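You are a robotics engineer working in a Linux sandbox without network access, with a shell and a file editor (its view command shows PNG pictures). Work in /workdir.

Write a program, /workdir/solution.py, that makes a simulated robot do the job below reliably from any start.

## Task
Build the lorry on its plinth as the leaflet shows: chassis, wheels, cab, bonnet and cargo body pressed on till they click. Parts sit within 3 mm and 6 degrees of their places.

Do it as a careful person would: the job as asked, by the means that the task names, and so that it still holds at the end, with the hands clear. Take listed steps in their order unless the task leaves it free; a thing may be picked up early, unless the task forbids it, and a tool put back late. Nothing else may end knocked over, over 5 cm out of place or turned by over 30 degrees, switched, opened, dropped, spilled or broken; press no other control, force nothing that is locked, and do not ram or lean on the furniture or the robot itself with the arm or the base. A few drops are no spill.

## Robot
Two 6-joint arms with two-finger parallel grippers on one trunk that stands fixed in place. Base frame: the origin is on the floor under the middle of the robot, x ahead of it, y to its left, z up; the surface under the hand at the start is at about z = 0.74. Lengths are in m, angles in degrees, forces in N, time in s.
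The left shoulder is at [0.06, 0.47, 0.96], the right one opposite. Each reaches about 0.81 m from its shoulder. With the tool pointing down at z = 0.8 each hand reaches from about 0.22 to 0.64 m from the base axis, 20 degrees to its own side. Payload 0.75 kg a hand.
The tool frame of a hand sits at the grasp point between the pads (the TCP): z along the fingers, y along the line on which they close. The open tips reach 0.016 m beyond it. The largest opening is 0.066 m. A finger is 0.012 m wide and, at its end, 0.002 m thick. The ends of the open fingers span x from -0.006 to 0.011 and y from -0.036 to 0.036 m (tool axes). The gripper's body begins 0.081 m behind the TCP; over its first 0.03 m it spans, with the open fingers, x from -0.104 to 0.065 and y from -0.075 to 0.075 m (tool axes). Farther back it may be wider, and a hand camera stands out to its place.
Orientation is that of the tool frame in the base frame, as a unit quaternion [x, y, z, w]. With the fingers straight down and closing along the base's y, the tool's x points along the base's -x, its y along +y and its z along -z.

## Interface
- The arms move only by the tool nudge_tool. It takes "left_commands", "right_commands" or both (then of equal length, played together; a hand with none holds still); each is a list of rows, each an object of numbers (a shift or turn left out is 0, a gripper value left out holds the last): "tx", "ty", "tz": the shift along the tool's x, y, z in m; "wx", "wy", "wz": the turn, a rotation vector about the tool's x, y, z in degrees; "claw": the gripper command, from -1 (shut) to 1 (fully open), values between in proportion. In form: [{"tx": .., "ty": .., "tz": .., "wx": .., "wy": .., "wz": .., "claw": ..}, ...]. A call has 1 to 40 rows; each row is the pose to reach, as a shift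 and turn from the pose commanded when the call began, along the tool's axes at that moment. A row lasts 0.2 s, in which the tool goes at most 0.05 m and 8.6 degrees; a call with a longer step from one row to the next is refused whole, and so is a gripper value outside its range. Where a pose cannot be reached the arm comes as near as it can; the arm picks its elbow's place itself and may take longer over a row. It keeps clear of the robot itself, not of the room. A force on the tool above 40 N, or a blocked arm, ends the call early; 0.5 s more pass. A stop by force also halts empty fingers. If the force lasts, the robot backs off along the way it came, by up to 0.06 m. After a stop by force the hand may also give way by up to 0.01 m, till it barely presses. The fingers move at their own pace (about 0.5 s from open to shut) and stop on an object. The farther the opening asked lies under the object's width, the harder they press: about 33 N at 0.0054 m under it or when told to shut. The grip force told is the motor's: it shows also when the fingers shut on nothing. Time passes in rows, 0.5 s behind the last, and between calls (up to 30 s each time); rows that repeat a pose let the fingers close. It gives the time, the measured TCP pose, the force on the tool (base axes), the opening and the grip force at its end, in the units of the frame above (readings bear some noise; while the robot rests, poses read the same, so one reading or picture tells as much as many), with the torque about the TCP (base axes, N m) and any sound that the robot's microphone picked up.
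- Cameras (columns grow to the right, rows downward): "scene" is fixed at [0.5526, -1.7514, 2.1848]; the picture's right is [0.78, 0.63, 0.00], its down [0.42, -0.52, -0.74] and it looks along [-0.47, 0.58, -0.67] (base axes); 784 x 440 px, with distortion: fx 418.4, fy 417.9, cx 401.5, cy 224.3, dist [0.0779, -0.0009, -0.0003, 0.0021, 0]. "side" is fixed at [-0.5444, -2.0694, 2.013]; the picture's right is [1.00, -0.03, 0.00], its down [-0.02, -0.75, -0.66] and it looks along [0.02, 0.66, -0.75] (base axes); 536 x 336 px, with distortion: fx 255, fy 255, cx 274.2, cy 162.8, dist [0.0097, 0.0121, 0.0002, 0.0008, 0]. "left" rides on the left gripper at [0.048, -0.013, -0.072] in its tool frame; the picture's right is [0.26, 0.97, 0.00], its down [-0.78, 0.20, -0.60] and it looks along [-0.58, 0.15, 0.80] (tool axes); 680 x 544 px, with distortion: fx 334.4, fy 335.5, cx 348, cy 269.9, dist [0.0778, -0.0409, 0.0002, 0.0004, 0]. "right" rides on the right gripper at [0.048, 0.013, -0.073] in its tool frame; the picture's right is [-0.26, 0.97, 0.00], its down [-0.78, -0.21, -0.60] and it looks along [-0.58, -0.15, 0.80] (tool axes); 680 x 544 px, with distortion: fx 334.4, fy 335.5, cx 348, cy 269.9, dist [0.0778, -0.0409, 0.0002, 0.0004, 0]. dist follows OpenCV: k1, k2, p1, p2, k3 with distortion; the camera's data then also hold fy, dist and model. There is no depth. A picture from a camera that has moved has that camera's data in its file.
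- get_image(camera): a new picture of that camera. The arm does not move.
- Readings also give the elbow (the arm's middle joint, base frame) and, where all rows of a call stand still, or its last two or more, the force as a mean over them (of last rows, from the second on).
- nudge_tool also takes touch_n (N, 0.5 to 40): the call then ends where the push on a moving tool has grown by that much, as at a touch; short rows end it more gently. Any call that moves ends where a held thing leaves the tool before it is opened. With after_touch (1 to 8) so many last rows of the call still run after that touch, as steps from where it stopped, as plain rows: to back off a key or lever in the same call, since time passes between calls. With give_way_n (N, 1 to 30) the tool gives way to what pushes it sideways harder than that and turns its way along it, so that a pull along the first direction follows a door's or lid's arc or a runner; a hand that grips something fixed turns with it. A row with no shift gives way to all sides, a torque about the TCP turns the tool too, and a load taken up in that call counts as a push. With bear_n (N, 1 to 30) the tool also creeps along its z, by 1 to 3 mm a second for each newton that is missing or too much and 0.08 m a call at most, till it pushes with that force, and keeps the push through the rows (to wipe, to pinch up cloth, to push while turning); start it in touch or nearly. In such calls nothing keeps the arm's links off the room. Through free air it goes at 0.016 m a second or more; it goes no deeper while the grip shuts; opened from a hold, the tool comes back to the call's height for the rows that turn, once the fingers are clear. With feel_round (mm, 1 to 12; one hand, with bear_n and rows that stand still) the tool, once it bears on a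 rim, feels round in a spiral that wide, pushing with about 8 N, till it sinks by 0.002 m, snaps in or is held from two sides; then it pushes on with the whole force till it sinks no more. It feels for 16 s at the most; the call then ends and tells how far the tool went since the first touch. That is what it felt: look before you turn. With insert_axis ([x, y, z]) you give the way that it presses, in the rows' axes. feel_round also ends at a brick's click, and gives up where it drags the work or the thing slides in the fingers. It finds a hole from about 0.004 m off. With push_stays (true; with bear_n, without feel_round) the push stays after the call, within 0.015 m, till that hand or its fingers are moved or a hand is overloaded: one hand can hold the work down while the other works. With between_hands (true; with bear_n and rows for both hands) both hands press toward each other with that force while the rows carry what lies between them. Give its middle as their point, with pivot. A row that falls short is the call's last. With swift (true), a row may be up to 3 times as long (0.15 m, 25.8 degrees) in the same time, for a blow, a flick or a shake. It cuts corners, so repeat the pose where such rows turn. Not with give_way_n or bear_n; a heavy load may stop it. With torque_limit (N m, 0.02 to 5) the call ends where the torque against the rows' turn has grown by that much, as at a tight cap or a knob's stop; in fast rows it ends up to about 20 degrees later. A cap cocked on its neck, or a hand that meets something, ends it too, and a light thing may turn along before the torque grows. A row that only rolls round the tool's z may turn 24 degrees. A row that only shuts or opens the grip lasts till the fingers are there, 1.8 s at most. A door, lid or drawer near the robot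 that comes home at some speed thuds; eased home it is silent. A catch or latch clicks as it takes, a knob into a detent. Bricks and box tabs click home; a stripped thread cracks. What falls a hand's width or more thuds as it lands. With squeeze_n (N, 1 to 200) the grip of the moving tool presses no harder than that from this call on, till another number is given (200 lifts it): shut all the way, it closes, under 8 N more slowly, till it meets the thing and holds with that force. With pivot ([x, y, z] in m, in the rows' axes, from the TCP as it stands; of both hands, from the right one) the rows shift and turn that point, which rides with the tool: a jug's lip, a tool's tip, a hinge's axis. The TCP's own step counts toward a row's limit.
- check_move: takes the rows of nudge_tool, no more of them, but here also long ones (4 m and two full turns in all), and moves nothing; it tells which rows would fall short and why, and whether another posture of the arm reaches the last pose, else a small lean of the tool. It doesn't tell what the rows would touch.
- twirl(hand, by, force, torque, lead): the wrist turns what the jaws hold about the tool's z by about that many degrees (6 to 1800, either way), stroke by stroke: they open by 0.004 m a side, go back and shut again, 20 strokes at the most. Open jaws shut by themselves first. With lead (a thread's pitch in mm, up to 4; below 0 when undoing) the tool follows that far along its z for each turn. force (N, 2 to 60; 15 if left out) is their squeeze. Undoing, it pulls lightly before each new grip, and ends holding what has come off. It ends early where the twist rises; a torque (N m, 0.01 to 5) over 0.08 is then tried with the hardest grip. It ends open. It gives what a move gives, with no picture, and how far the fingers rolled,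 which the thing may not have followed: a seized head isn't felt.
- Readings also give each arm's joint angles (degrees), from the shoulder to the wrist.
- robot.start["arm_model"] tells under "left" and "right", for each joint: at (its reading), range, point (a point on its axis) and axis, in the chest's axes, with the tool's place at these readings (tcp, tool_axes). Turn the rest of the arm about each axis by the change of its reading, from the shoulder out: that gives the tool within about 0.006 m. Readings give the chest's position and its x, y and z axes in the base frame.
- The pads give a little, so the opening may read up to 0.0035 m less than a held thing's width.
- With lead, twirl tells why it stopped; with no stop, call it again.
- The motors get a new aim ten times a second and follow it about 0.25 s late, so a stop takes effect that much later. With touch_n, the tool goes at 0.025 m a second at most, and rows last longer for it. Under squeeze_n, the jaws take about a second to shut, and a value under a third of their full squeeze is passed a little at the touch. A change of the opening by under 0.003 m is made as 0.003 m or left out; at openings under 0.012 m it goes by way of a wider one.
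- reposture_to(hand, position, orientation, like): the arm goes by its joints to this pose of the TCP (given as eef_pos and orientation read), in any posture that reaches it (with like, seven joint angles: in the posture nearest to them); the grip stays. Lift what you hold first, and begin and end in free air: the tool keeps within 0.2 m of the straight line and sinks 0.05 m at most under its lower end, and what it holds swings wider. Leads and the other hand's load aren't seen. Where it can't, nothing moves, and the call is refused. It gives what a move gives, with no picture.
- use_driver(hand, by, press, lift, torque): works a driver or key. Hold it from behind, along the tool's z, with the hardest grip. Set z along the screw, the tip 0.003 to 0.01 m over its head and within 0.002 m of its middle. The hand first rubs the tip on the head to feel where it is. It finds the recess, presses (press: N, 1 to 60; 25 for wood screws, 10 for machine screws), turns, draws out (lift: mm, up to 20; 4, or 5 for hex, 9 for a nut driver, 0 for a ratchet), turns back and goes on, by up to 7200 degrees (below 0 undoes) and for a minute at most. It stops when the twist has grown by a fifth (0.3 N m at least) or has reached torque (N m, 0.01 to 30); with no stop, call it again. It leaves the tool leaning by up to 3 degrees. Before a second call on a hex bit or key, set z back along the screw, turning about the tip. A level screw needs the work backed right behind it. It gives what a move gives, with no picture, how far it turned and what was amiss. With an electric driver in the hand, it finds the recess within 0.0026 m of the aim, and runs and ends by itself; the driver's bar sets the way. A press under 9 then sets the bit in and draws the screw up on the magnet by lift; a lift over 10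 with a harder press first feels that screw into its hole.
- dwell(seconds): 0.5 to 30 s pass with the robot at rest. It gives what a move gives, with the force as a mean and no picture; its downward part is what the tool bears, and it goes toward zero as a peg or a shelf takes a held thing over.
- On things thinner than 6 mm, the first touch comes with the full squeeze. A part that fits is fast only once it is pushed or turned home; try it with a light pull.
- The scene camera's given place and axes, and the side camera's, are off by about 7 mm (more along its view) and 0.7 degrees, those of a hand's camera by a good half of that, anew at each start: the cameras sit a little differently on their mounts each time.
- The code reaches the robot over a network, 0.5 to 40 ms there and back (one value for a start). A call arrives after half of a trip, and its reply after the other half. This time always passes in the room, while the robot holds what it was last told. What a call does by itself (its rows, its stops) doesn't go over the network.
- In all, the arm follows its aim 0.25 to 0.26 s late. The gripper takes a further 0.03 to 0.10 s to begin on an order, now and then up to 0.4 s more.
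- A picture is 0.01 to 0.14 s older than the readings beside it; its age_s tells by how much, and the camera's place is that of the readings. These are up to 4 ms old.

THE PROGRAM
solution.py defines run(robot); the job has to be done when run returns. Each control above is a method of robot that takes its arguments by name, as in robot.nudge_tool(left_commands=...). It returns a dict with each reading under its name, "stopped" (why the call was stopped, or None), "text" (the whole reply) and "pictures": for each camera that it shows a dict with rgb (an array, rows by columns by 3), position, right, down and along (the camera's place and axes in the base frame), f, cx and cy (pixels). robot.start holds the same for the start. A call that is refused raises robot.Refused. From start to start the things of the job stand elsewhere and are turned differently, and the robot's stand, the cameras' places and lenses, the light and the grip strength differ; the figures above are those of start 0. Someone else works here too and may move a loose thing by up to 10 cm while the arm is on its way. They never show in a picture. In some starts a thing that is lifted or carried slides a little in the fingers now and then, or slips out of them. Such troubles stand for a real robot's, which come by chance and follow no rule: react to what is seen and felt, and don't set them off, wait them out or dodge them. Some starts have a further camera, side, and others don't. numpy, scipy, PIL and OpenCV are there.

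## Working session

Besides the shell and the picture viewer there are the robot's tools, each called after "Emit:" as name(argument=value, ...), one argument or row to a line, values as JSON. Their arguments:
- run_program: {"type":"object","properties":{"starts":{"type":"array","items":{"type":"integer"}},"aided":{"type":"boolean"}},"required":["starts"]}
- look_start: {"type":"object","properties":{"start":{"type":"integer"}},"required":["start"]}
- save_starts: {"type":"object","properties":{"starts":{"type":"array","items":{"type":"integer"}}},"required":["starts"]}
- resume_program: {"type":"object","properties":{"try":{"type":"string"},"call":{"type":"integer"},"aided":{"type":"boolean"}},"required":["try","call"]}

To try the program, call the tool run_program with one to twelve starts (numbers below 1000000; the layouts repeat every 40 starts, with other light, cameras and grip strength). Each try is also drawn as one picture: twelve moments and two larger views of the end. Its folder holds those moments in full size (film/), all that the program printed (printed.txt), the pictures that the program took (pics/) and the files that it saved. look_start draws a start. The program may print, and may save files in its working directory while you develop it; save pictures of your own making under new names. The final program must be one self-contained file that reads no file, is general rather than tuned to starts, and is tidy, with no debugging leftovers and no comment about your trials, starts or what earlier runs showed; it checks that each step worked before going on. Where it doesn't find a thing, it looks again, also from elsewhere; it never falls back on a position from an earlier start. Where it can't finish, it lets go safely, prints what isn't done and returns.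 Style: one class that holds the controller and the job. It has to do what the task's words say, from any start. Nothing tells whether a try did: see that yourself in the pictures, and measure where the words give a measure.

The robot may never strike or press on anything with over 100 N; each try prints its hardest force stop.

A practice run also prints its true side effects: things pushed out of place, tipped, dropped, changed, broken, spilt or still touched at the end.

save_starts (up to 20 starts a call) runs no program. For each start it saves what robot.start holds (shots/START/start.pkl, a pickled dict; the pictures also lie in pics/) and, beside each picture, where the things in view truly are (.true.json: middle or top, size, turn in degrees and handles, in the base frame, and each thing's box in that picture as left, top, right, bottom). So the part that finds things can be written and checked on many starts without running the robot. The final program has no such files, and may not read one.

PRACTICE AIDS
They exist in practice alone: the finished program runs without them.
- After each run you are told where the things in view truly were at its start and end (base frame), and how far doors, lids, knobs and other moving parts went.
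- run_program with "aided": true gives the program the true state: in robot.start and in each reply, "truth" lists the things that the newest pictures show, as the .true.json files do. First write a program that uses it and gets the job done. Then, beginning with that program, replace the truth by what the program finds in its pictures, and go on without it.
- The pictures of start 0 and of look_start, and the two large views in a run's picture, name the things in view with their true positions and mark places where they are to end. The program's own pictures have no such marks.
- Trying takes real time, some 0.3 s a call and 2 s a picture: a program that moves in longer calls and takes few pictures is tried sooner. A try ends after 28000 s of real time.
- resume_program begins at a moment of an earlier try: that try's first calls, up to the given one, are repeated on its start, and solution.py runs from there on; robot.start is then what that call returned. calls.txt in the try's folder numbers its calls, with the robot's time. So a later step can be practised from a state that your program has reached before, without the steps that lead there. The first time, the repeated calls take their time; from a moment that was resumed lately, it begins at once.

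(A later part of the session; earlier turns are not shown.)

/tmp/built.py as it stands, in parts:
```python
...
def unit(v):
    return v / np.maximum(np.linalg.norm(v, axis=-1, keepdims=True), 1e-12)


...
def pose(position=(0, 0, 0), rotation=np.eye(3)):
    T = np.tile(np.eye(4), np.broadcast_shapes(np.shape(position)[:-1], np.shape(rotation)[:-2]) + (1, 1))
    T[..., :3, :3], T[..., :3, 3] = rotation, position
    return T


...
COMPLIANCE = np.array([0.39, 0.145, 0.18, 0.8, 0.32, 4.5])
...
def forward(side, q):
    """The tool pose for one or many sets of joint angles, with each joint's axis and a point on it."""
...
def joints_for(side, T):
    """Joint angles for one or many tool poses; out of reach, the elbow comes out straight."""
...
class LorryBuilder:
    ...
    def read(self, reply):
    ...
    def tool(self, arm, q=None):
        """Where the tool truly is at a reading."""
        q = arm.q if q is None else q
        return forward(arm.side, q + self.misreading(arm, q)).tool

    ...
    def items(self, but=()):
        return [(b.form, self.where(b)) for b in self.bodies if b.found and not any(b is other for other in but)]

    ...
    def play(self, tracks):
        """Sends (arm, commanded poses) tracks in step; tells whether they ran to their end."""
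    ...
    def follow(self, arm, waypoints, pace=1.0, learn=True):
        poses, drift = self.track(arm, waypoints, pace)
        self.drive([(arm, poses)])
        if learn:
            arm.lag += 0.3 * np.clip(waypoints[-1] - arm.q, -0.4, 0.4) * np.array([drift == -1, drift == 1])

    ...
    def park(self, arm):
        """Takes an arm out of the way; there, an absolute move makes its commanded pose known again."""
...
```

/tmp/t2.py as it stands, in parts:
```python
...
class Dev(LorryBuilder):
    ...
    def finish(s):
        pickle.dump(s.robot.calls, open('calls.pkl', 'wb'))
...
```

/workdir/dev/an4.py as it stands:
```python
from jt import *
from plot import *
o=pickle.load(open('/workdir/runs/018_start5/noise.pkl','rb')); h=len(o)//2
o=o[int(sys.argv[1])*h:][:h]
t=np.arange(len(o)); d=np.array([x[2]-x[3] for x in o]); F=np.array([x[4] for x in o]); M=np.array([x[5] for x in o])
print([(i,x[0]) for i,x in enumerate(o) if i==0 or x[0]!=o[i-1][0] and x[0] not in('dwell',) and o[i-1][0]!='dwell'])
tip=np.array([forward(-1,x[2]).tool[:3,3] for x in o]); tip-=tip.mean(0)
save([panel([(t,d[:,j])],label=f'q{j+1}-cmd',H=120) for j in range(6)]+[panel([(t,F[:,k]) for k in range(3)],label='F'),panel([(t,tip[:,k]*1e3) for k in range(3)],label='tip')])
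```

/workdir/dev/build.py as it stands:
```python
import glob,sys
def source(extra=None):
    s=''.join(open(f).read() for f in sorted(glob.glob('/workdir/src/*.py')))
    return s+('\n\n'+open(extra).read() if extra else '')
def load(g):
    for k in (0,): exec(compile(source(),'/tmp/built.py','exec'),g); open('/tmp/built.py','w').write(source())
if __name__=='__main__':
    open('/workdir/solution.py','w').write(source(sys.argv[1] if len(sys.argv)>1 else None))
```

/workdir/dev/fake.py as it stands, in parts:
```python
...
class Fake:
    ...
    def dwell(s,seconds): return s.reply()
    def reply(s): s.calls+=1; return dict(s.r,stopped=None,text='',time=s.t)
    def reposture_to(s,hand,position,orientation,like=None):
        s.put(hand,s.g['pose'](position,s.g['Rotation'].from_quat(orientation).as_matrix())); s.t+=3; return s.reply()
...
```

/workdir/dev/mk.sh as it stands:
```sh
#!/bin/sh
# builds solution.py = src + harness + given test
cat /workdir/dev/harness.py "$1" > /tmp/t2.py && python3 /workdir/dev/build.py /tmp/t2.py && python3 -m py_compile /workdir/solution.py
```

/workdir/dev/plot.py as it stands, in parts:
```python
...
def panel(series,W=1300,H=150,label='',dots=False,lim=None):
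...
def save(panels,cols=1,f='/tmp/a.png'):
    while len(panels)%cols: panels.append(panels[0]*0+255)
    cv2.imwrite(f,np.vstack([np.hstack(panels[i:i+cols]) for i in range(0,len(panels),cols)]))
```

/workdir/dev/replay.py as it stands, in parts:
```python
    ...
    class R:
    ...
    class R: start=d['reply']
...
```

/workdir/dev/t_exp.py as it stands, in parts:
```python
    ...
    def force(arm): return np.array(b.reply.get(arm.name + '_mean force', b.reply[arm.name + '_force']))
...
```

View /tmp/a.png

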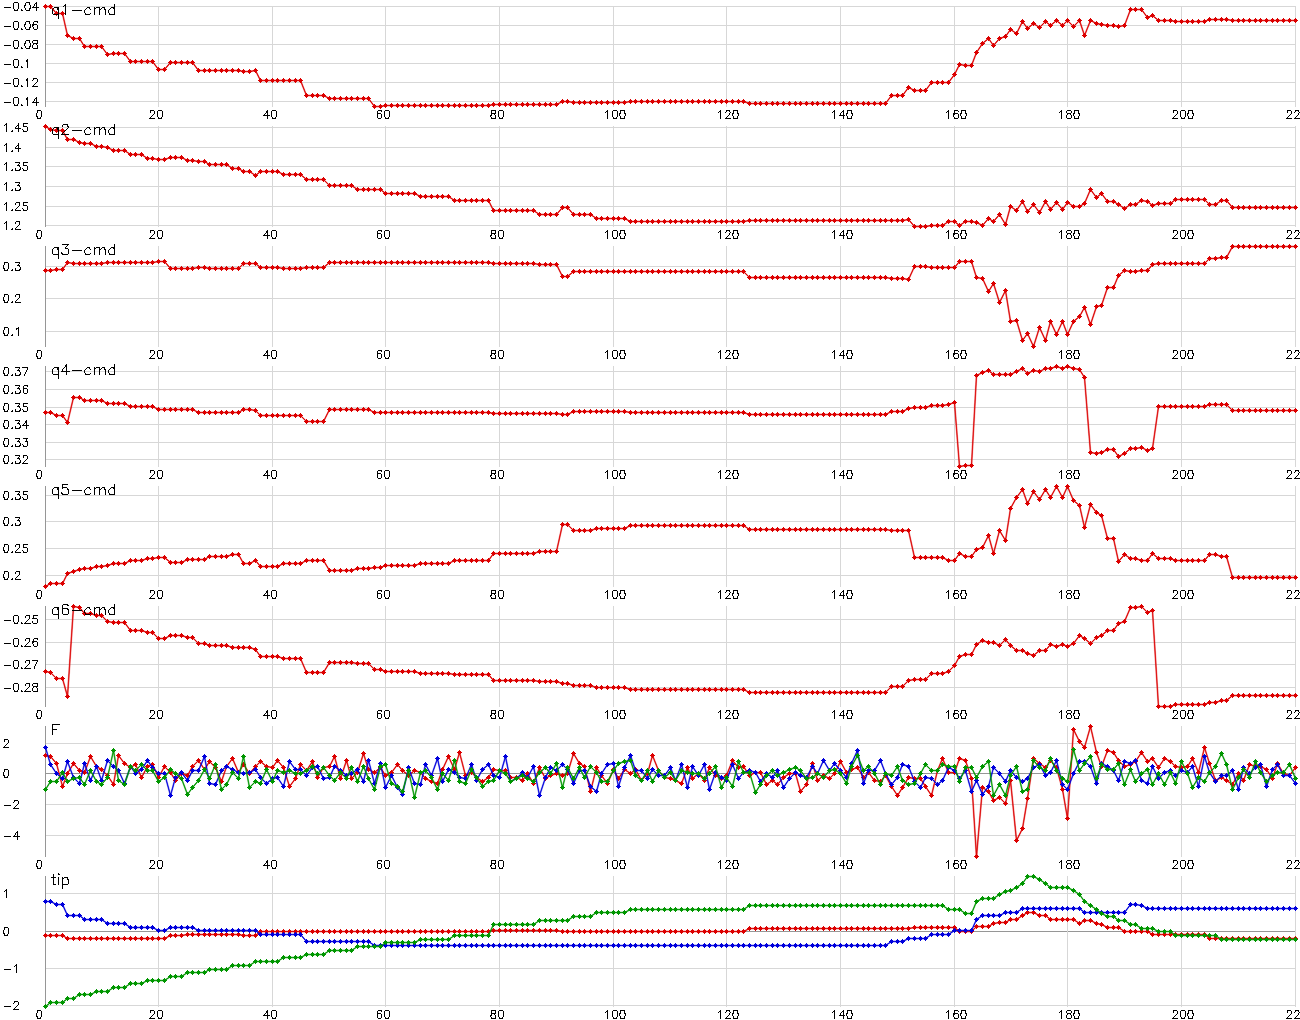

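```bash
cd /workdir/dev; python3 an4.py 1
```

```text
[(0, 'start'), (1, 'zero1'), (41, 'zero1b'), (91, 'zero10'), (106, 'touch'), (126, 'swift'), (146, 'torque'), (166, 'tiny'), (186, 'repost'), (206, 'giveway')]
```

View /tmp/a.png

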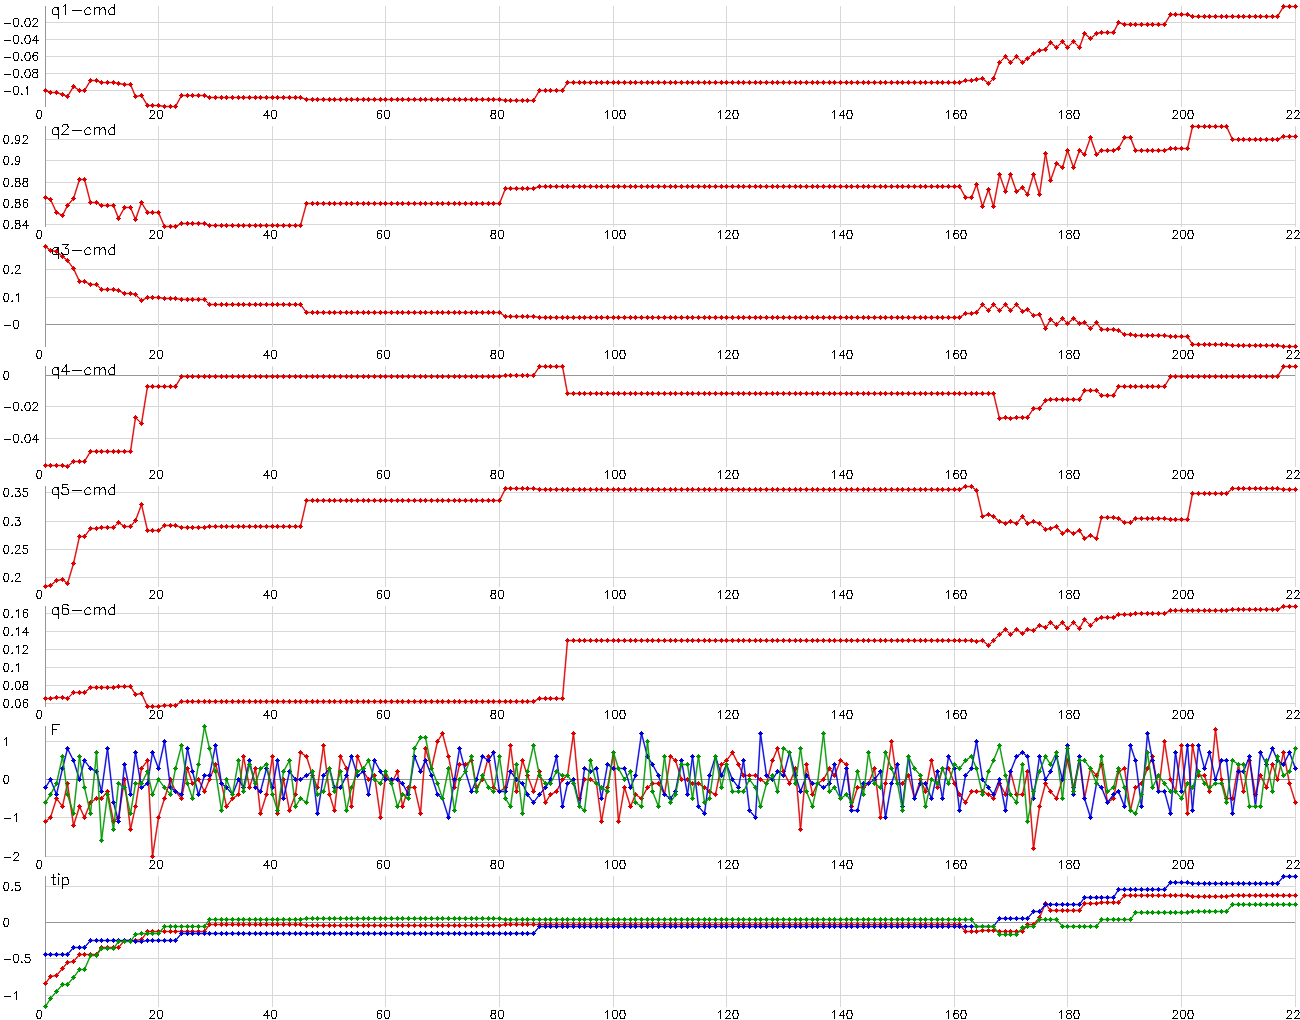

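```bash
cd /workdir/dev; cat > t_noise.py <<'E'
def run(robot):
    b = Dev(robot)
    for arm in b.arms: b.park(arm)
    arm, out = b.right, []
    def rec(tag):
        out.append((tag, b.reply['time'], arm.q.copy(), joints_for(arm.side, arm.command), arm.force.copy(), np.array(b.reply['right_ft_torque'])))
    q = np.array([10, 40, 72, 0, 16, 0.])
    b.follow(arm, [q]); b.follow(arm, [q]); b.read(b.robot.dwell(seconds=5)); rec('start')
    c = joints_for(arm.side, arm.command)
    def go(cs): b.play([(arm, [forward(arm.side, x).tool for x in cs])])
    e = np.eye(6)
    for s in (0.01, 0.03, 0.1, 0.3, 1.0):
        for k in range(36): go([c + e[1] * s * (k % 2)]); rec('q2 %g' % s)
    for k in range(16): go([c + e[1] * 0.01 * (j % 2) for j in range(10)]); rec('q2 0.01x10')
    for k in range(16): go([c + e[1] * 0.3 * (k % 2 + (-1) ** (k % 2) * (j + 1) / 10) for j in range(10)]); rec('ramp .3/10')
    for k in range(30): go([c + e[4] * 0.3 * (k % 2)]); rec('q5 .3')
    for k in range(30):
        x = c + e[1] * 0.3 * (k % 2); arm.command = forward(arm.side, x).tool
        b.read(b.robot.reposture_to(hand=arm.name, position=arm.command[:3, 3].tolist(), orientation=Rotation.from_matrix(arm.command[:3, :3]).as_quat().tolist())); rec('repost .3')
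    pickle.dump(out, open('noise.pkl', 'wb'))
    b.finish()
E
cd ..; sh dev/mk.sh dev/t_noise.py
```

```text
(no output)
```

Emit:
run_program(
  starts=[5],
)

```text
start 5: the program ran to its end; ended at 270 s after 277 calls; force stops 0; side effects: none; picture: runs/019_start5/film.png
truly, at the start (base frame, m): slate plinth middle [0.4, 0.106, 0.768], turned -94.0 degrees; lorry engine middle [0.267, 0.415, 0.765], turned 78.0 degrees; lorry radiator middle [0.383, 0.549, 0.762], turned 7.0 degrees; lorry seat middle [0.477, 0.524, 0.77], turned -55.0 degrees; lorry seat middle [0.459, 0.432, 0.77], turned -45.0 degrees; steering column middle [0.458, 0.373, 0.767], turned -90.0 degrees; lorry windscreen middle [0.549, -0.204, 0.767], turned -88.0 degrees; cab roof middle [0.522, -0.083, 0.756], turned -88.0 degrees; lorry fuel tank middle [0.532, 0.493, 0.763], turned -90.0 degrees; oil drum middle [0.452, -0.076, 0.769], turned -115.0 degrees; oil drum middle [0.266, -0.22, 0.769], turned 68.0 degrees; tailgate middle [0.507, -0.206, 0.761], turned -88.0 degrees; lorry chassis middle [0.408, 0.267, 0.764], turned -90.0 degrees; lorry cab middle [0.528, 0.385, 0.787], turned -90.0 degrees; lorry bonnet middle [0.377, 0.401, 0.773], turned -90.0 degrees; cargo body middle [0.284, -0.067, 0.772], turned -2.0 degrees
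truly, at the end (base frame, m): slate plinth middle [0.4, 0.106, 0.768], turned -94.0 degrees; lorry engine middle [0.267, 0.415, 0.765], turned 78.0 degrees; lorry radiator middle [0.383, 0.549, 0.762], turned 7.0 degrees; lorry seat middle [0.477, 0.524, 0.77], turned -55.0 degrees; lorry seat middle [0.459, 0.432, 0.77], turned -45.0 degrees; steering column middle [0.458, 0.373, 0.767], turned -90.0 degrees; lorry windscreen middle [0.549, -0.204, 0.767], turned -88.0 degrees; cab roof middle [0.522, -0.083, 0.756], turned -88.0 degrees; lorry fuel tank middle [0.532, 0.493, 0.763], turned -90.0 degrees; oil drum middle [0.452, -0.076, 0.769], turned -115.0 degrees; oil drum middle [0.266, -0.22, 0.769], turned 68.0 degrees; tailgate middle [0.507, -0.206, 0.761], turned -88.0 degrees; lorry chassis middle [0.408, 0.267, 0.764], turned -90.0 degrees; lorry cab middle [0.528, 0.385, 0.787], turned -90.0 degrees; lorry bonnet middle [0.377, 0.401, 0.773], turned -90.0 degrees; cargo body middle [0.284, -0.067, 0.772], turned -2.0 degrees
```

```bash
cd /workdir/dev; cat > an4.py <<'E'
from jt import *
from plot import *
o=pickle.load(open('/workdir/runs/019_start5/noise.pkl','rb'))
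t=np.arange(len(o)); d=np.array([x[2]-o[0][3] for x in o]); F=np.array([x[4] for x in o]); M=np.array([x[5] for x in o])
print([(i,x[0]) for i,x in enumerate(o) if i==0 or x[0]!=o[i-1][0]])
tip=np.array([forward(-1,x[2]).tool[:3,3] for x in o]); tip-=tip.mean(0)
save([panel([(t,d[:,j])],label=f'q{j+1}-cmd0',H=120) for j in range(6)]+[panel([(t,F[:,k]) for k in range(3)],label='F'),panel([(t,tip[:,k]*1e3) for k in range(3)],label='tip')])
E
python3 an4.py
```

```text
[(0, 'start'), (1, 'q2 0.01'), (37, 'q2 0.03'), (73, 'q2 0.1'), (109, 'q2 0.3'), (145, 'q2 1'), (181, 'q2 0.01x10'), (197, 'ramp .3/10'), (213, 'q5 .3'), (243, 'repost .3')]
```

View /tmp/a.png

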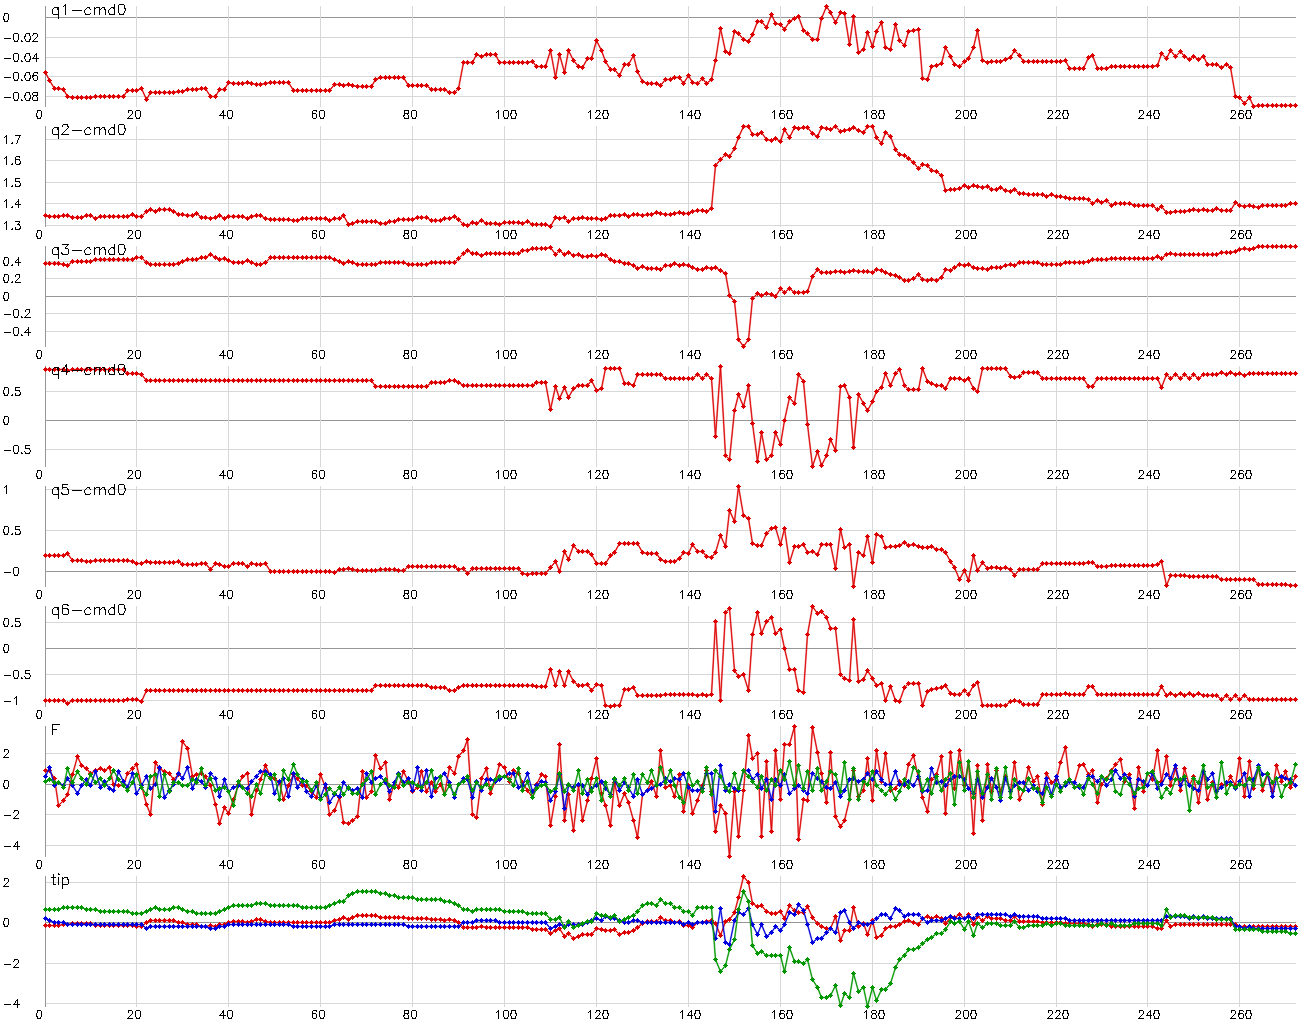

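```bash
cd /workdir/dev; cat > t_noise.py <<'E'
def run(robot):
    b = Dev(robot)
    for arm in b.arms: b.park(arm)
    out = []
    Q = [np.array([10, 45, 58, -16, 50, -23.]), np.array([10, 15, 100, 30, 60, 20.])]
    for arm, q in zip(b.arms, Q): b.follow(arm, [q])
    c = [joints_for(arm.side, arm.command) for arm in b.arms]
    tri = lambda x: 1 - np.abs((x + 1) % 4 - 2)
    for k in range(260):
        d = tri(k / np.array([14, 22, 18, 12, 16, 13])) * [0.5, 1.5, 0.7, 0.6, 0.8, 0.7]
        b.play([(arm, [forward(arm.side, x + d).tool]) for arm, x in zip(b.arms, c)])
        out.append([(x + d, arm.q.copy(), np.r_[arm.force, b.reply[arm.name + '_ft_torque']]) for arm, x in zip(b.arms, c)])
    pickle.dump(out, open('noise.pkl', 'wb'))
    b.finish()
E
cd ..; sh dev/mk.sh dev/t_noise.py
```

```text
(no output)
```

Emit:
run_program(
  starts=[5,13],
)

```text
start 5: the program ran to its end; ended at 200 s after 264 calls; force stops 0; side effects: none; picture: runs/020_start5/film.png
truly, at the start (base frame, m): slate plinth middle [0.4, 0.106, 0.768], turned -94.0 degrees; lorry engine middle [0.267, 0.415, 0.765], turned 78.0 degrees; lorry radiator middle [0.383, 0.549, 0.762], turned 7.0 degrees; lorry seat middle [0.477, 0.524, 0.77], turned -55.0 degrees; lorry seat middle [0.459, 0.432, 0.77], turned -45.0 degrees; steering column middle [0.458, 0.373, 0.767], turned -90.0 degrees; lorry windscreen middle [0.549, -0.204, 0.767], turned -88.0 degrees; cab roof middle [0.522, -0.083, 0.756], turned -88.0 degrees; lorry fuel tank middle [0.532, 0.493, 0.763], turned -90.0 degrees; oil drum middle [0.452, -0.076, 0.769], turned -115.0 degrees; oil drum middle [0.266, -0.22, 0.769], turned 68.0 degrees; tailgate middle [0.507, -0.206, 0.761],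 turned -88.0 degrees; lorry chassis middle [0.408, 0.267, 0.764], turned -90.0 degrees; lorry cab middle [0.528, 0.385, 0.787], turned -90.0 degrees; lorry bonnet middle [0.377, 0.401, 0.773], turned -90.0 degrees; cargo body middle [0.284, -0.067, 0.772], turned -2.0 degrees
truly, at the end (base frame, m): slate plinth middle [0.4, 0.106, 0.768], turned -94.0 degrees; lorry engine middle [0.267, 0.415, 0.765], turned 78.0 degrees; lorry radiator middle [0.383, 0.549, 0.762], turned 7.0 degrees; lorry seat middle [0.477, 0.524, 0.77], turned -55.0 degrees; lorry seat middle [0.459, 0.432, 0.77], turned -45.0 degrees; steering column middle [0.458, 0.373, 0.767], turned -90.0 degrees; lorry windscreen middle [0.549, -0.204, 0.767], turned -88.0 degrees; cab roof middle [0.522, -0.083, 0.756], turned -88.0 degrees; lorry fuel tank middle [0.532, 0.493, 0.763], turned -90.0 degrees; oil drum middle [0.452, -0.076, 0.769], turned -115.0 degrees; oil drum middle [0.266, -0.22, 0.769], turned 68.0 degrees; tailgate middle [0.507, -0.206, 0.761], turned -88.0 degrees; lorry chassis middle [0.408, 0.267, 0.764], turned -90.0 degrees; lorry cab middle [0.528, 0.385, 0.787], turned -90.0 degrees; lorry bonnet middle [0.377, 0.401, 0.773], turned -90.0 degrees; cargo body middle [0.284, -0.067, 0.772], turned -2.0 degrees

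start 13: the program ran to its end; ended at 199 s after 264 calls; force stops 0; side effects: none; picture: runs/020_start13/film.png
truly, at the start (base frame, m): slate plinth middle [0.465, 0.045, 0.768], turned -90.0 degrees; lorry engine middle [0.338, 0.317, 0.765], turned -90.0 degrees; lorry radiator middle [0.353, 0.36, 0.77], turned 20.0 degrees; lorry seat middle [0.41, 0.531, 0.752], turned -1.0 degrees; lorry seat middle [0.508, 0.52, 0.752], turned -19.0 degrees; steering column middle [0.487, 0.321, 0.767], turned -177.0 degrees; lorry windscreen middle [0.592, -0.256, 0.767], turned -90.0 degrees; cab roof middle [0.57, -0.134, 0.756], turned -90.0 degrees; lorry fuel tank middle [0.616, 0.453, 0.763], turned 176.0 degrees; oil drum middle [0.511, -0.083, 0.769], turned -176.0 degrees; oil drum middle [0.526, -0.365, 0.769], turned -85.0 degrees; tailgate middle [0.55, -0.256, 0.761], turned -90.0 degrees; lorry chassis middle [0.458, 0.217, 0.764], turned -90.0 degrees; lorry cab middle [0.572, 0.328, 0.778], turned 16.0 degrees; lorry bonnet middle [0.427, 0.351, 0.773], turned -90.0 degrees; cargo body middle [0.393, -0.121, 0.772], turned -132.0 degrees
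truly, at the end (base frame, m): slate plinth middle [0.465, 0.045, 0.768], turned -90.0 degrees; lorry engine middle [0.338, 0.317, 0.765], turned -90.0 degrees; lorry radiator middle [0.353, 0.36, 0.77], turned 20.0 degrees; lorry seat middle [0.41, 0.531, 0.752], turned -1.0 degrees; lorry seat middle [0.508, 0.52, 0.752], turned -19.0 degrees; steering column middle [0.487, 0.321, 0.767], turned -177.0 degrees; lorry windscreen middle [0.592, -0.256, 0.767], turned -90.0 degrees; cab roof middle [0.57, -0.134, 0.756], turned -90.0 degrees; lorry fuel tank middle [0.616, 0.453, 0.763], turned 176.0 degrees; oil drum middle [0.511, -0.083, 0.769], turned -176.0 degrees; oil drum middle [0.526, -0.365, 0.769], turned -85.0 degrees; tailgate middle [0.55, -0.256, 0.761], turned -90.0 degrees; lorry chassis middle [0.458, 0.217, 0.764], turned -90.0 degrees; lorry cab middle [0.572, 0.328, 0.778], turned 16.0 degrees; lorry bonnet middle [0.427, 0.351, 0.773], turned -90.0 degrees; cargo body middle [0.393, -0.121, 0.772], turned -132.0 degrees
```

```bash
cd /workdir/dev; cat > an4.py <<'E'
from jt import *
from plot import *
P=[]
O=[pickle.load(open(f'/workdir/runs/020_start{s}/noise.pkl','rb')) for s in (5,13)]
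for j in range(6):
    for o in O:
        for a in range(2):
            c=np.array([x[a][0][j] for x in o]); q=np.array([x[a][1][j] for x in o])
            P.append(panel([(c-c[0],q-c[0])],W=340,H=200,label=f'q{j+1} arm{a}'))
save(P,4)
E
python3 an4.py
```

```text
(no output)
```

View /tmp/a.png

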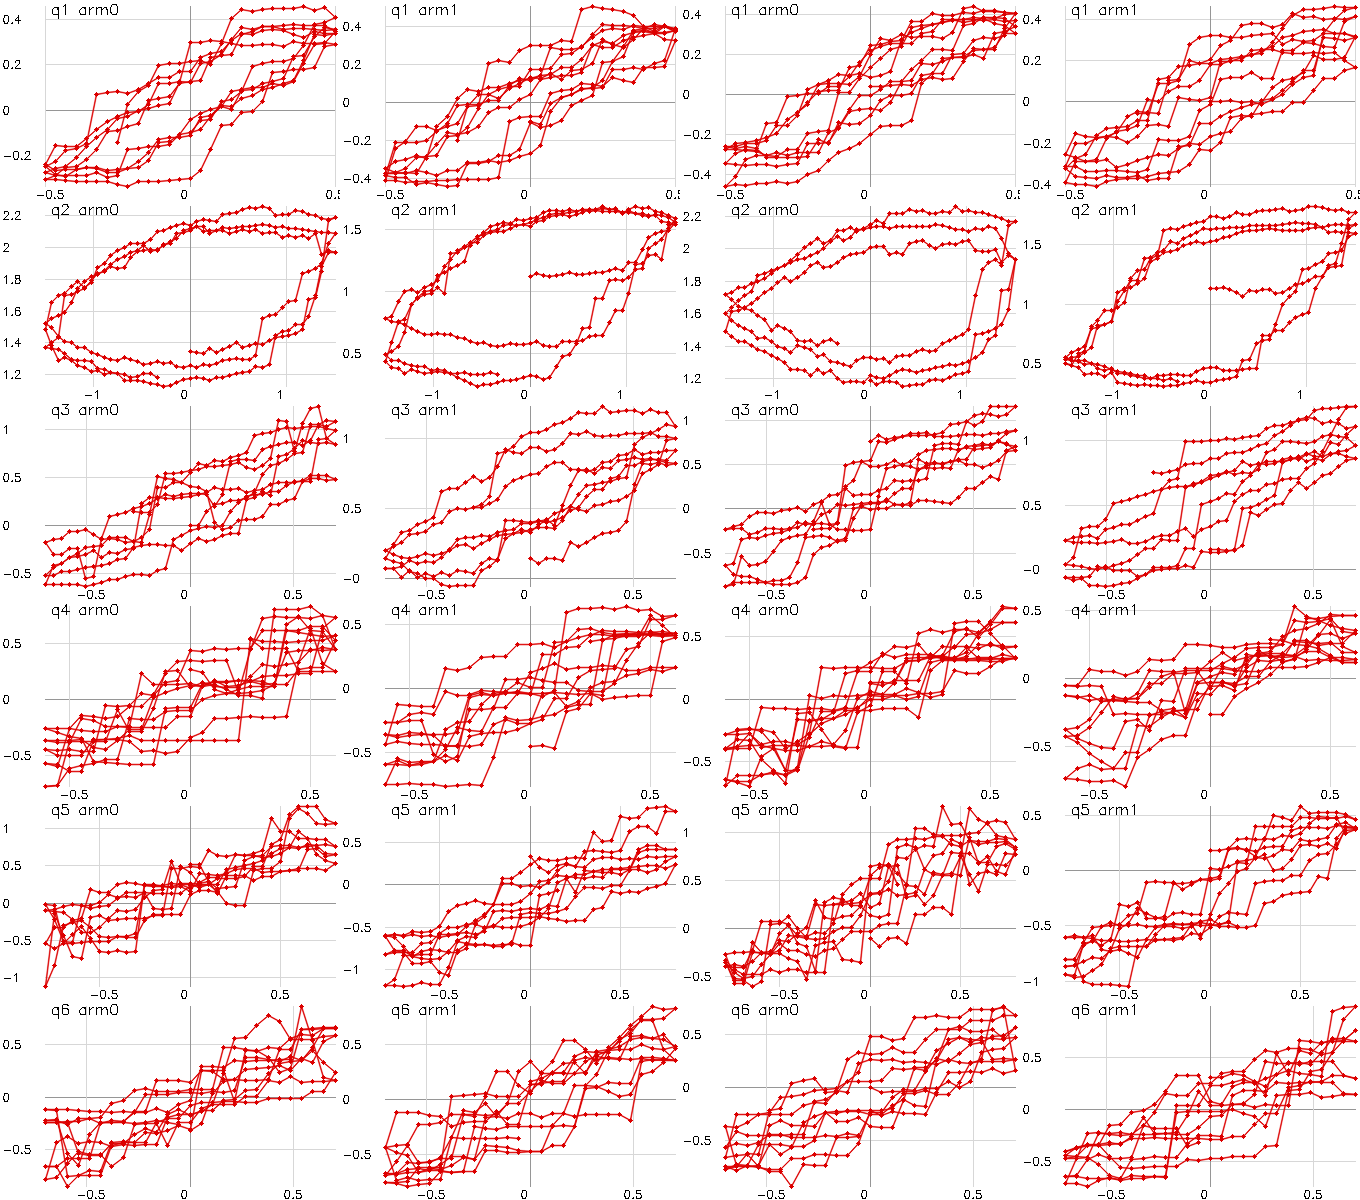

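```bash
cd /workdir/dev; cat > an4.py <<'E'
from jt import *
from plot import *
P=[]
o=pickle.load(open(f'/workdir/runs/020_start5/noise.pkl','rb'))[:130]; a=0; side=1
t=np.arange(len(o)); c=np.array([x[a][0] for x in o]); q=np.array([x[a][1] for x in o]); w=np.array([x[a][2] for x in o])
ch=forward(side,q); J=np.concatenate([np.cross(ch.axes,ch.tool[:,None,:3,3]-ch.points),ch.axes],2); tau=(J@w[...,None])[...,0]
for j in range(6):
    P.append(panel([(t,c[:,j]-c[0,j]),(t,q[:,j]-c[0,j]),(t,q[:,j]-c[0,j]-tau[:,j]*COMPLIANCE[j])],H=190,label=f'q{j+1} cmd red, q blue, q-C*tau green'))
save(P)
E
python3 an4.py
```

```text
(no output)
```

View /tmp/a.png

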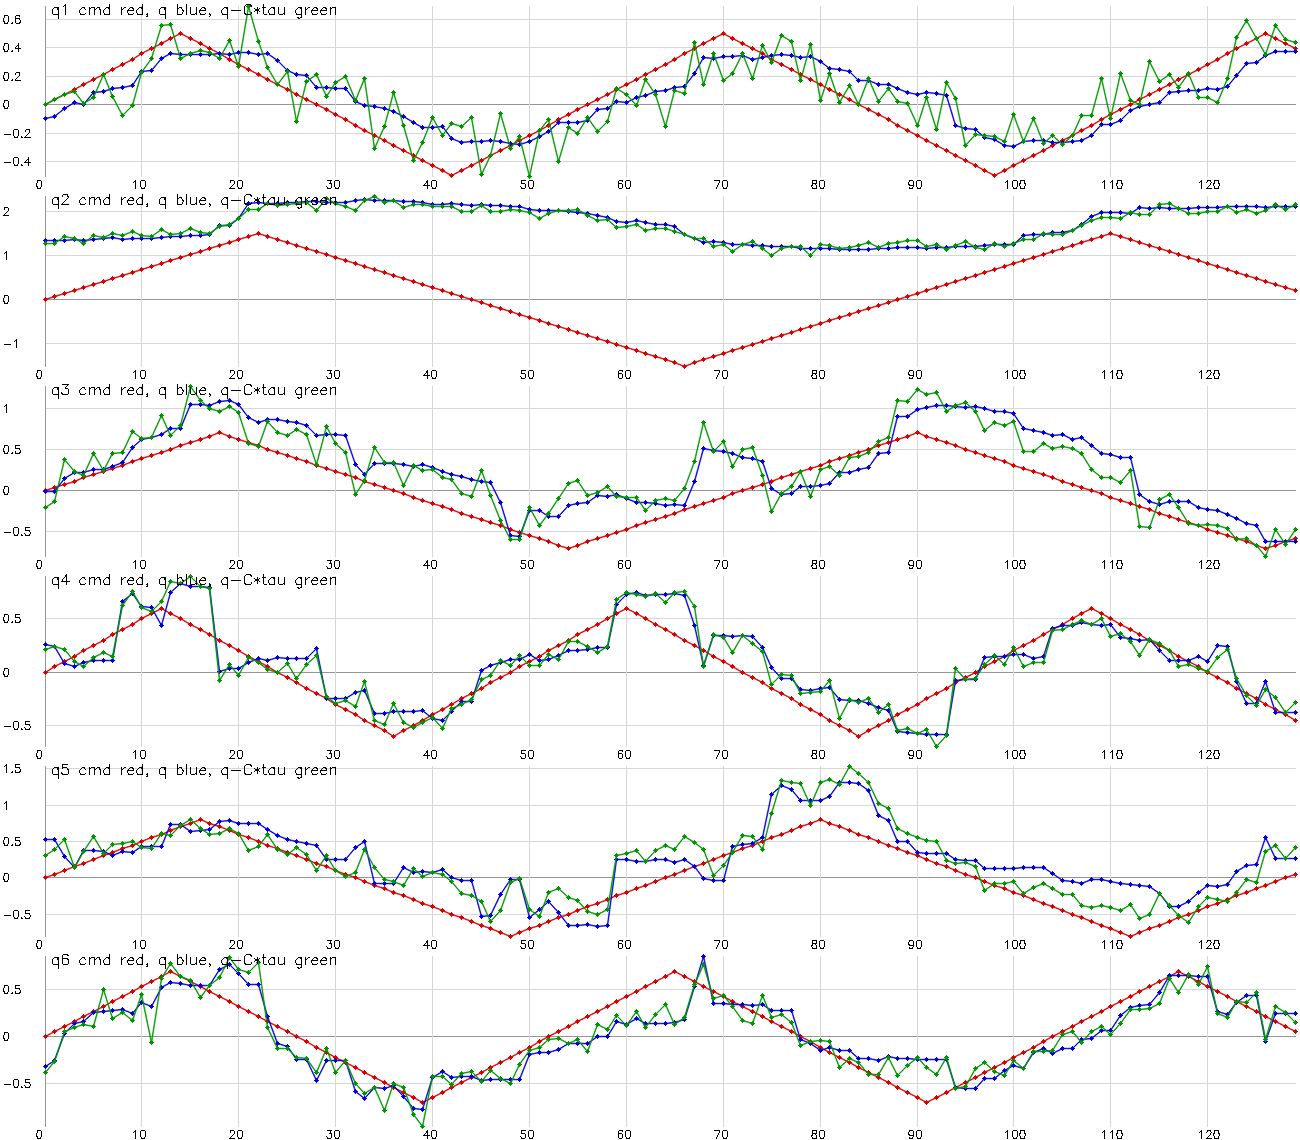

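```bash
cd /workdir/dev; cat > t_noise.py <<'E'
def run(robot):
    b = Dev(robot)
    for arm in b.arms: b.park(arm)
    out = []
    Q = [np.array([10, 45, 58, -16, 50, -23.]), np.array([10, 15, 100, 30, 60, 20.])]
    for arm, q in zip(b.arms, Q): b.follow(arm, [q])
    c = [joints_for(arm.side, arm.command) for arm in b.arms]
    tri = lambda x: 1 - np.abs((x + 1) % 4 - 2)
    for phase in range(8):
        for k in range(1, 41):
            s = tri(k / 10)
            if phase < 5: cs = [x + np.eye(6)[phase] * s * [0.6, 0.8, 0.8, 1, 1][phase] for x in c]
            else: cs = [joints_for(arm.side, pose(np.eye(3)[phase - 5] * s * 0.006) @ forward(arm.side, x).tool) for arm, x in zip(b.arms, c)]
            b.play([(arm, [forward(arm.side, x).tool]) for arm, x in zip(b.arms, cs)])
            out.append([(x, arm.q.copy(), np.r_[arm.force, b.reply[arm.name + '_ft_torque']]) for arm, x in zip(b.arms, cs)])
    pickle.dump(out, open('noise.pkl', 'wb'))
    b.finish()
E
cd ..; sh dev/mk.sh dev/t_noise.py
```

```text
(no output)
```

Emit:
run_program(
  starts=[5],
)

```text
start 5: the program ran to its end; ended at 241 s after 324 calls; force stops 0; side effects: none; picture: runs/021_start5/film.png
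truly, at the start (base frame, m): slate plinth middle [0.4, 0.106, 0.768], turned -94.0 degrees; lorry engine middle [0.267, 0.415, 0.765], turned 78.0 degrees; lorry radiator middle [0.383, 0.549, 0.762], turned 7.0 degrees; lorry seat middle [0.477, 0.524, 0.77], turned -55.0 degrees; lorry seat middle [0.459, 0.432, 0.77], turned -45.0 degrees; steering column middle [0.458, 0.373, 0.767], turned -90.0 degrees; lorry windscreen middle [0.549, -0.204, 0.767], turned -88.0 degrees; cab roof middle [0.522, -0.083, 0.756], turned -88.0 degrees; lorry fuel tank middle [0.532, 0.493, 0.763], turned -90.0 degrees; oil drum middle [0.452, -0.076, 0.769], turned -115.0 degrees; oil drum middle [0.266, -0.22, 0.769], turned 68.0 degrees; tailgate middle [0.507, -0.206, 0.761], turned -88.0 degrees; lorry chassis middle [0.408, 0.267, 0.764], turned -90.0 degrees; lorry cab middle [0.528, 0.385, 0.787], turned -90.0 degrees; lorry bonnet middle [0.377, 0.401, 0.773], turned -90.0 degrees; cargo body middle [0.284, -0.067, 0.772], turned -2.0 degrees
truly, at the end (base frame, m): slate plinth middle [0.4, 0.106, 0.768], turned -94.0 degrees; lorry engine middle [0.267, 0.415, 0.765], turned 78.0 degrees; lorry radiator middle [0.383, 0.549, 0.762], turned 7.0 degrees; lorry seat middle [0.477, 0.524, 0.77], turned -55.0 degrees; lorry seat middle [0.459, 0.432, 0.77], turned -45.0 degrees; steering column middle [0.458, 0.373, 0.767], turned -90.0 degrees; lorry windscreen middle [0.549, -0.204, 0.767], turned -88.0 degrees; cab roof middle [0.522, -0.083, 0.756], turned -88.0 degrees; lorry fuel tank middle [0.532, 0.493, 0.763], turned -90.0 degrees; oil drum middle [0.452, -0.076, 0.769], turned -115.0 degrees; oil drum middle [0.266, -0.22, 0.769], turned 68.0 degrees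; tailgate middle [0.507, -0.206, 0.761], turned -88.0 degrees; lorry chassis middle [0.408, 0.267, 0.764], turned -90.0 degrees; lorry cab middle [0.528, 0.385, 0.787], turned -90.0 degrees; lorry bonnet middle [0.377, 0.401, 0.773], turned -90.0 degrees; cargo body middle [0.284, -0.067, 0.772], turned -2.0 degrees
```

```bash
cd /workdir/dev; cat > an4.py <<'E'
from jt import *
from plot import *
P=[]
o=pickle.load(open(f'/workdir/runs/021_start5/noise.pkl','rb')); a=int(sys.argv[1]); side=1-2*a
t=np.arange(len(o)); c=np.array([x[a][0] for x in o]); q=np.array([x[a][1] for x in o]); w=np.array([x[a][2] for x in o])
ch=forward(side,q); J=np.concatenate([np.cross(ch.axes,ch.tool[:,None,:3,3]-ch.points),ch.axes],2); tau=(J@w[...,None])[...,0]
for j in range(6):
    P.append(panel([(t,c[:,j]-c[0,j]),(t,q[:,j]-c[0,j]),(t,q[:,j]-c[0,j]-tau[:,j]*COMPLIANCE[j])][:2+(j in(2,4))],W=1500,H=170,label=f'q{j+1}'))
save(P)
E
python3 an4.py 0
```

```text
(no output)
```

View /tmp/a.png

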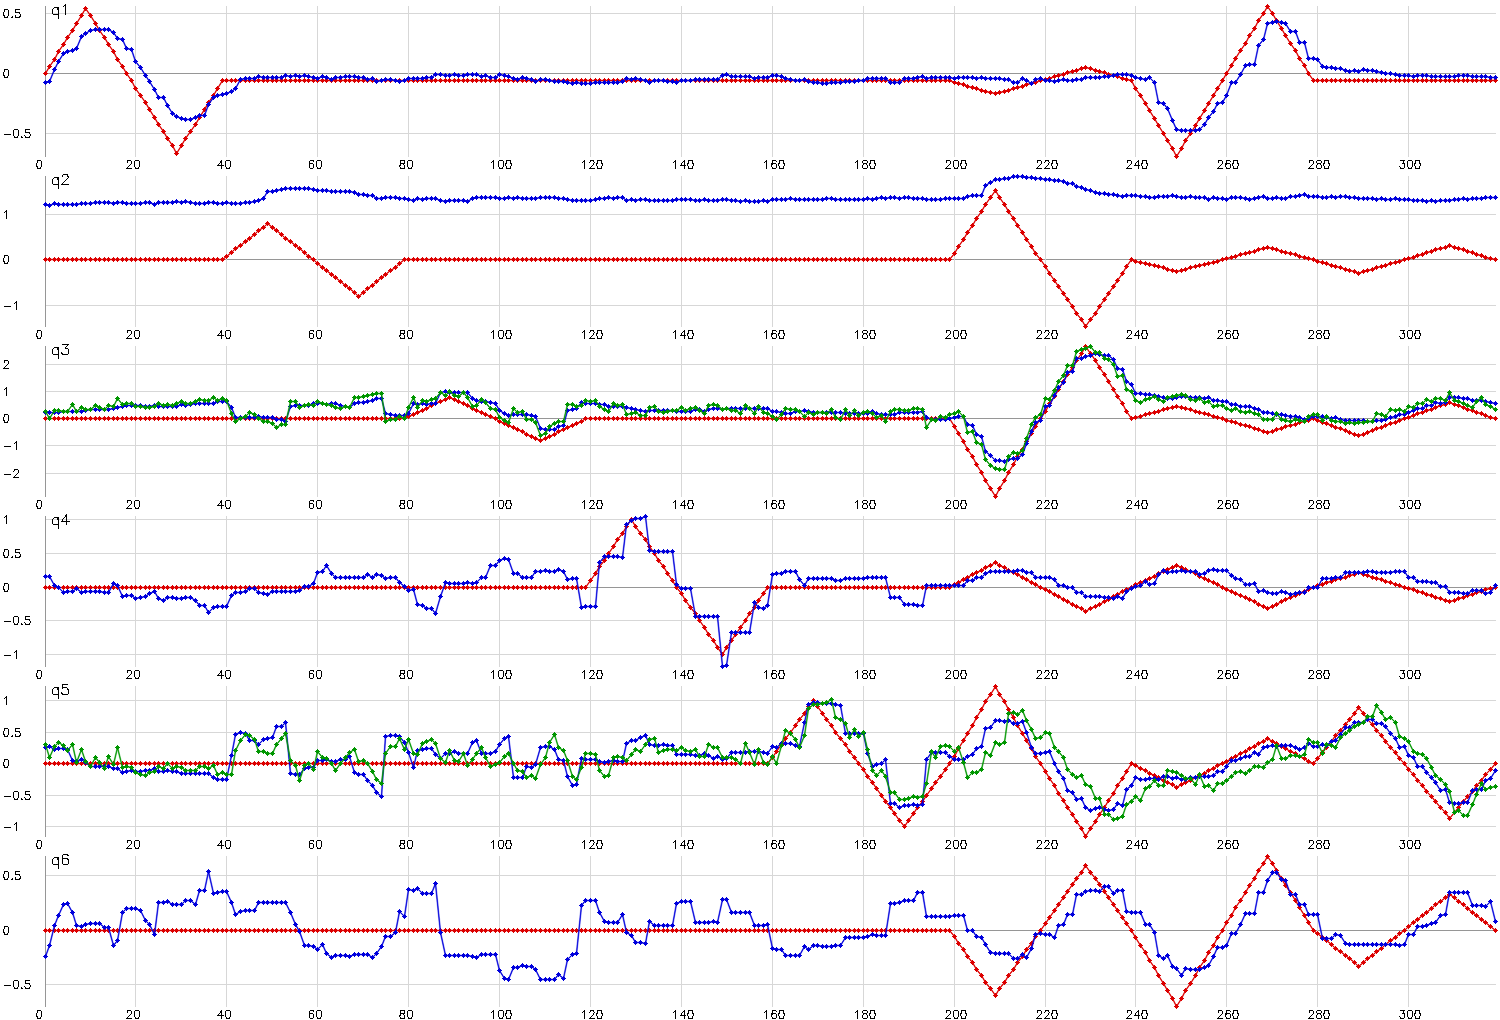

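```bash
cd /workdir/dev; cat > an5.py <<'E'
from jt import *
np.set_printoptions(precision=3,suppress=True,linewidth=200,sign=' ')
D=[]
for f in ('020_start5','020_start13','021_start5'):
    o=pickle.load(open(f'/workdir/runs/{f}/noise.pkl','rb'))
    for a in range(2): D.append((1-2*a,np.array([x[a][0] for x in o]),np.array([x[a][1] for x in o])))
def ortho(M):
    u,_,v=np.linalg.svd(M); return u@v
def axes(R,i,j,nd):
    a=unit(np.round(R[:,:,i],nd)); b=np.round(R[:,:,j],nd); b=unit(b-a*(a*b).sum(1)[:,None]); M=np.zeros_like(R); M[:,:,i]=a; M[:,:,j]=b; k=3-i-j
    M[:,:,k]=np.cross(M[:,:,(k+1)%3],M[:,:,(k+2)%3]); return M
Ro=Rotation
C={'none':lambda R:R,'quat2':lambda R:Ro.from_quat(np.round(Ro.from_matrix(R).as_quat(),2)).as_matrix(),
 'rotvec2':lambda R:Ro.from_rotvec(np.round(Ro.from_matrix(R).as_rotvec(),2)).as_matrix(),
 'matrix2':lambda R:ortho(np.round(R,2))}
for i in range(3):
    for j in range(3):
        if i!=j: C[f'axes{i}{j}']=lambda R,i=i,j=j:axes(R,i,j,2)
for seq in ('xyz','XYZ','zyx','zyz','ZYZ','zxy','yxz'):
    for nm,s in (('rad',0.01),('half',np.radians(0.5)),('deg',np.radians(1))):
        C[seq+nm]=lambda R,seq=seq,s=s:Ro.from_euler(seq,np.round(Ro.from_matrix(R).as_euler(seq)/s)*s).as_matrix()
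res=[]
for nm,f in C.items():
    r=[]
    for side,c,q in D:
        T=forward(side,c).tool; T[:,:3,:3]=f(T[:,:3,:3]); r.append((q-joints_for(side,T)).std(0))
    res.append((np.mean(r,0)[3:].sum(),nm,np.mean(r,0)))
for x in sorted(res,key=lambda x:x[0])[:8]: print(x[1],x[2])
E
python3 an5.py
```

```text
none [ 0.129  0.627  0.259  0.191  0.234  0.228]
matrix2 [ 0.137  0.634  0.294  0.241  0.285  0.287]
zxyhalf [ 0.141  0.63   0.297  0.258  0.295  0.319]
rotvec2 [ 0.135  0.634  0.321  0.239  0.336  0.299]
zyzhalf [ 0.135  0.635  0.317  0.248  0.302  0.324]
ZYZhalf [ 0.135  0.635  0.317  0.248  0.302  0.324]
yxzhalf [ 0.138  0.63   0.318  0.265  0.321  0.311]
XYZhalf [ 0.14   0.645  0.334  0.275  0.344  0.288]
```

```bash
cd /workdir/dev; cat > an6.py <<'E'
exec(open('an5.py').read().split('res=[]')[0])
g=np.radians(np.arange(-0.3,0.31,0.1)); offs=Ro.from_rotvec(np.stack(np.meshgrid(g,g,g),-1).reshape(-1,3)).as_matrix()
for side,c,q in D[:2]:
    T0=forward(side,c).tool; res=[]
    for nm,f in C.items():
        T=np.repeat(T0[None],len(offs),0); R=offs[:,None]@T[...,:3,:3]
        T[...,:3,:3]=f(R.reshape(-1,3,3)).reshape(R.shape)
        r=(q-joints_for(side,T)).std(1); k=r[:,3:].sum(1).argmin(); res.append((r[k,3:].sum(),nm,r[k],np.degrees(Ro.from_matrix(offs[k]).as_rotvec())))
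    for x in sorted(res,key=lambda x:x[0])[:5]: print(side,x[1],x[2],x[3])
E
OMP_NUM_THREADS=1 timeout 500 python3 an6.py
```

```text
1 none [ 0.157  0.812  0.257  0.211  0.24   0.221] [ 0.  -0.3  0.3]
1 matrix2 [ 0.158  0.818  0.325  0.252  0.298  0.26 ] [ 0.2  0.1  0.1]
1 zyzhalf [ 0.153  0.801  0.305  0.238  0.345  0.279] [-0.3  0.3 -0.1]
1 ZYZhalf [ 0.153  0.801  0.305  0.238  0.345  0.279] [-0.3  0.3 -0.1]
1 zyxhalf [ 0.157  0.827  0.361  0.262  0.357  0.258] [ 0.1  0.1 -0.1]
-1 none [ 0.143  0.723  0.272  0.22   0.239  0.219] [ 0.3 -0.3 -0.3]
-1 matrix2 [ 0.145  0.726  0.294  0.248  0.263  0.229] [ 0.2 -0.1 -0.1]
-1 yxzhalf [ 0.15   0.735  0.303  0.256  0.286  0.255] [ 0.1  0.1  0.1]
-1 xyzhalf [ 0.142  0.73   0.299  0.254  0.285  0.26 ] [-0.2 -0.1 -0.2]
-1 rotvec2 [ 0.145  0.733  0.308  0.242  0.316  0.249] [ 0.   0.1  0. ]
```

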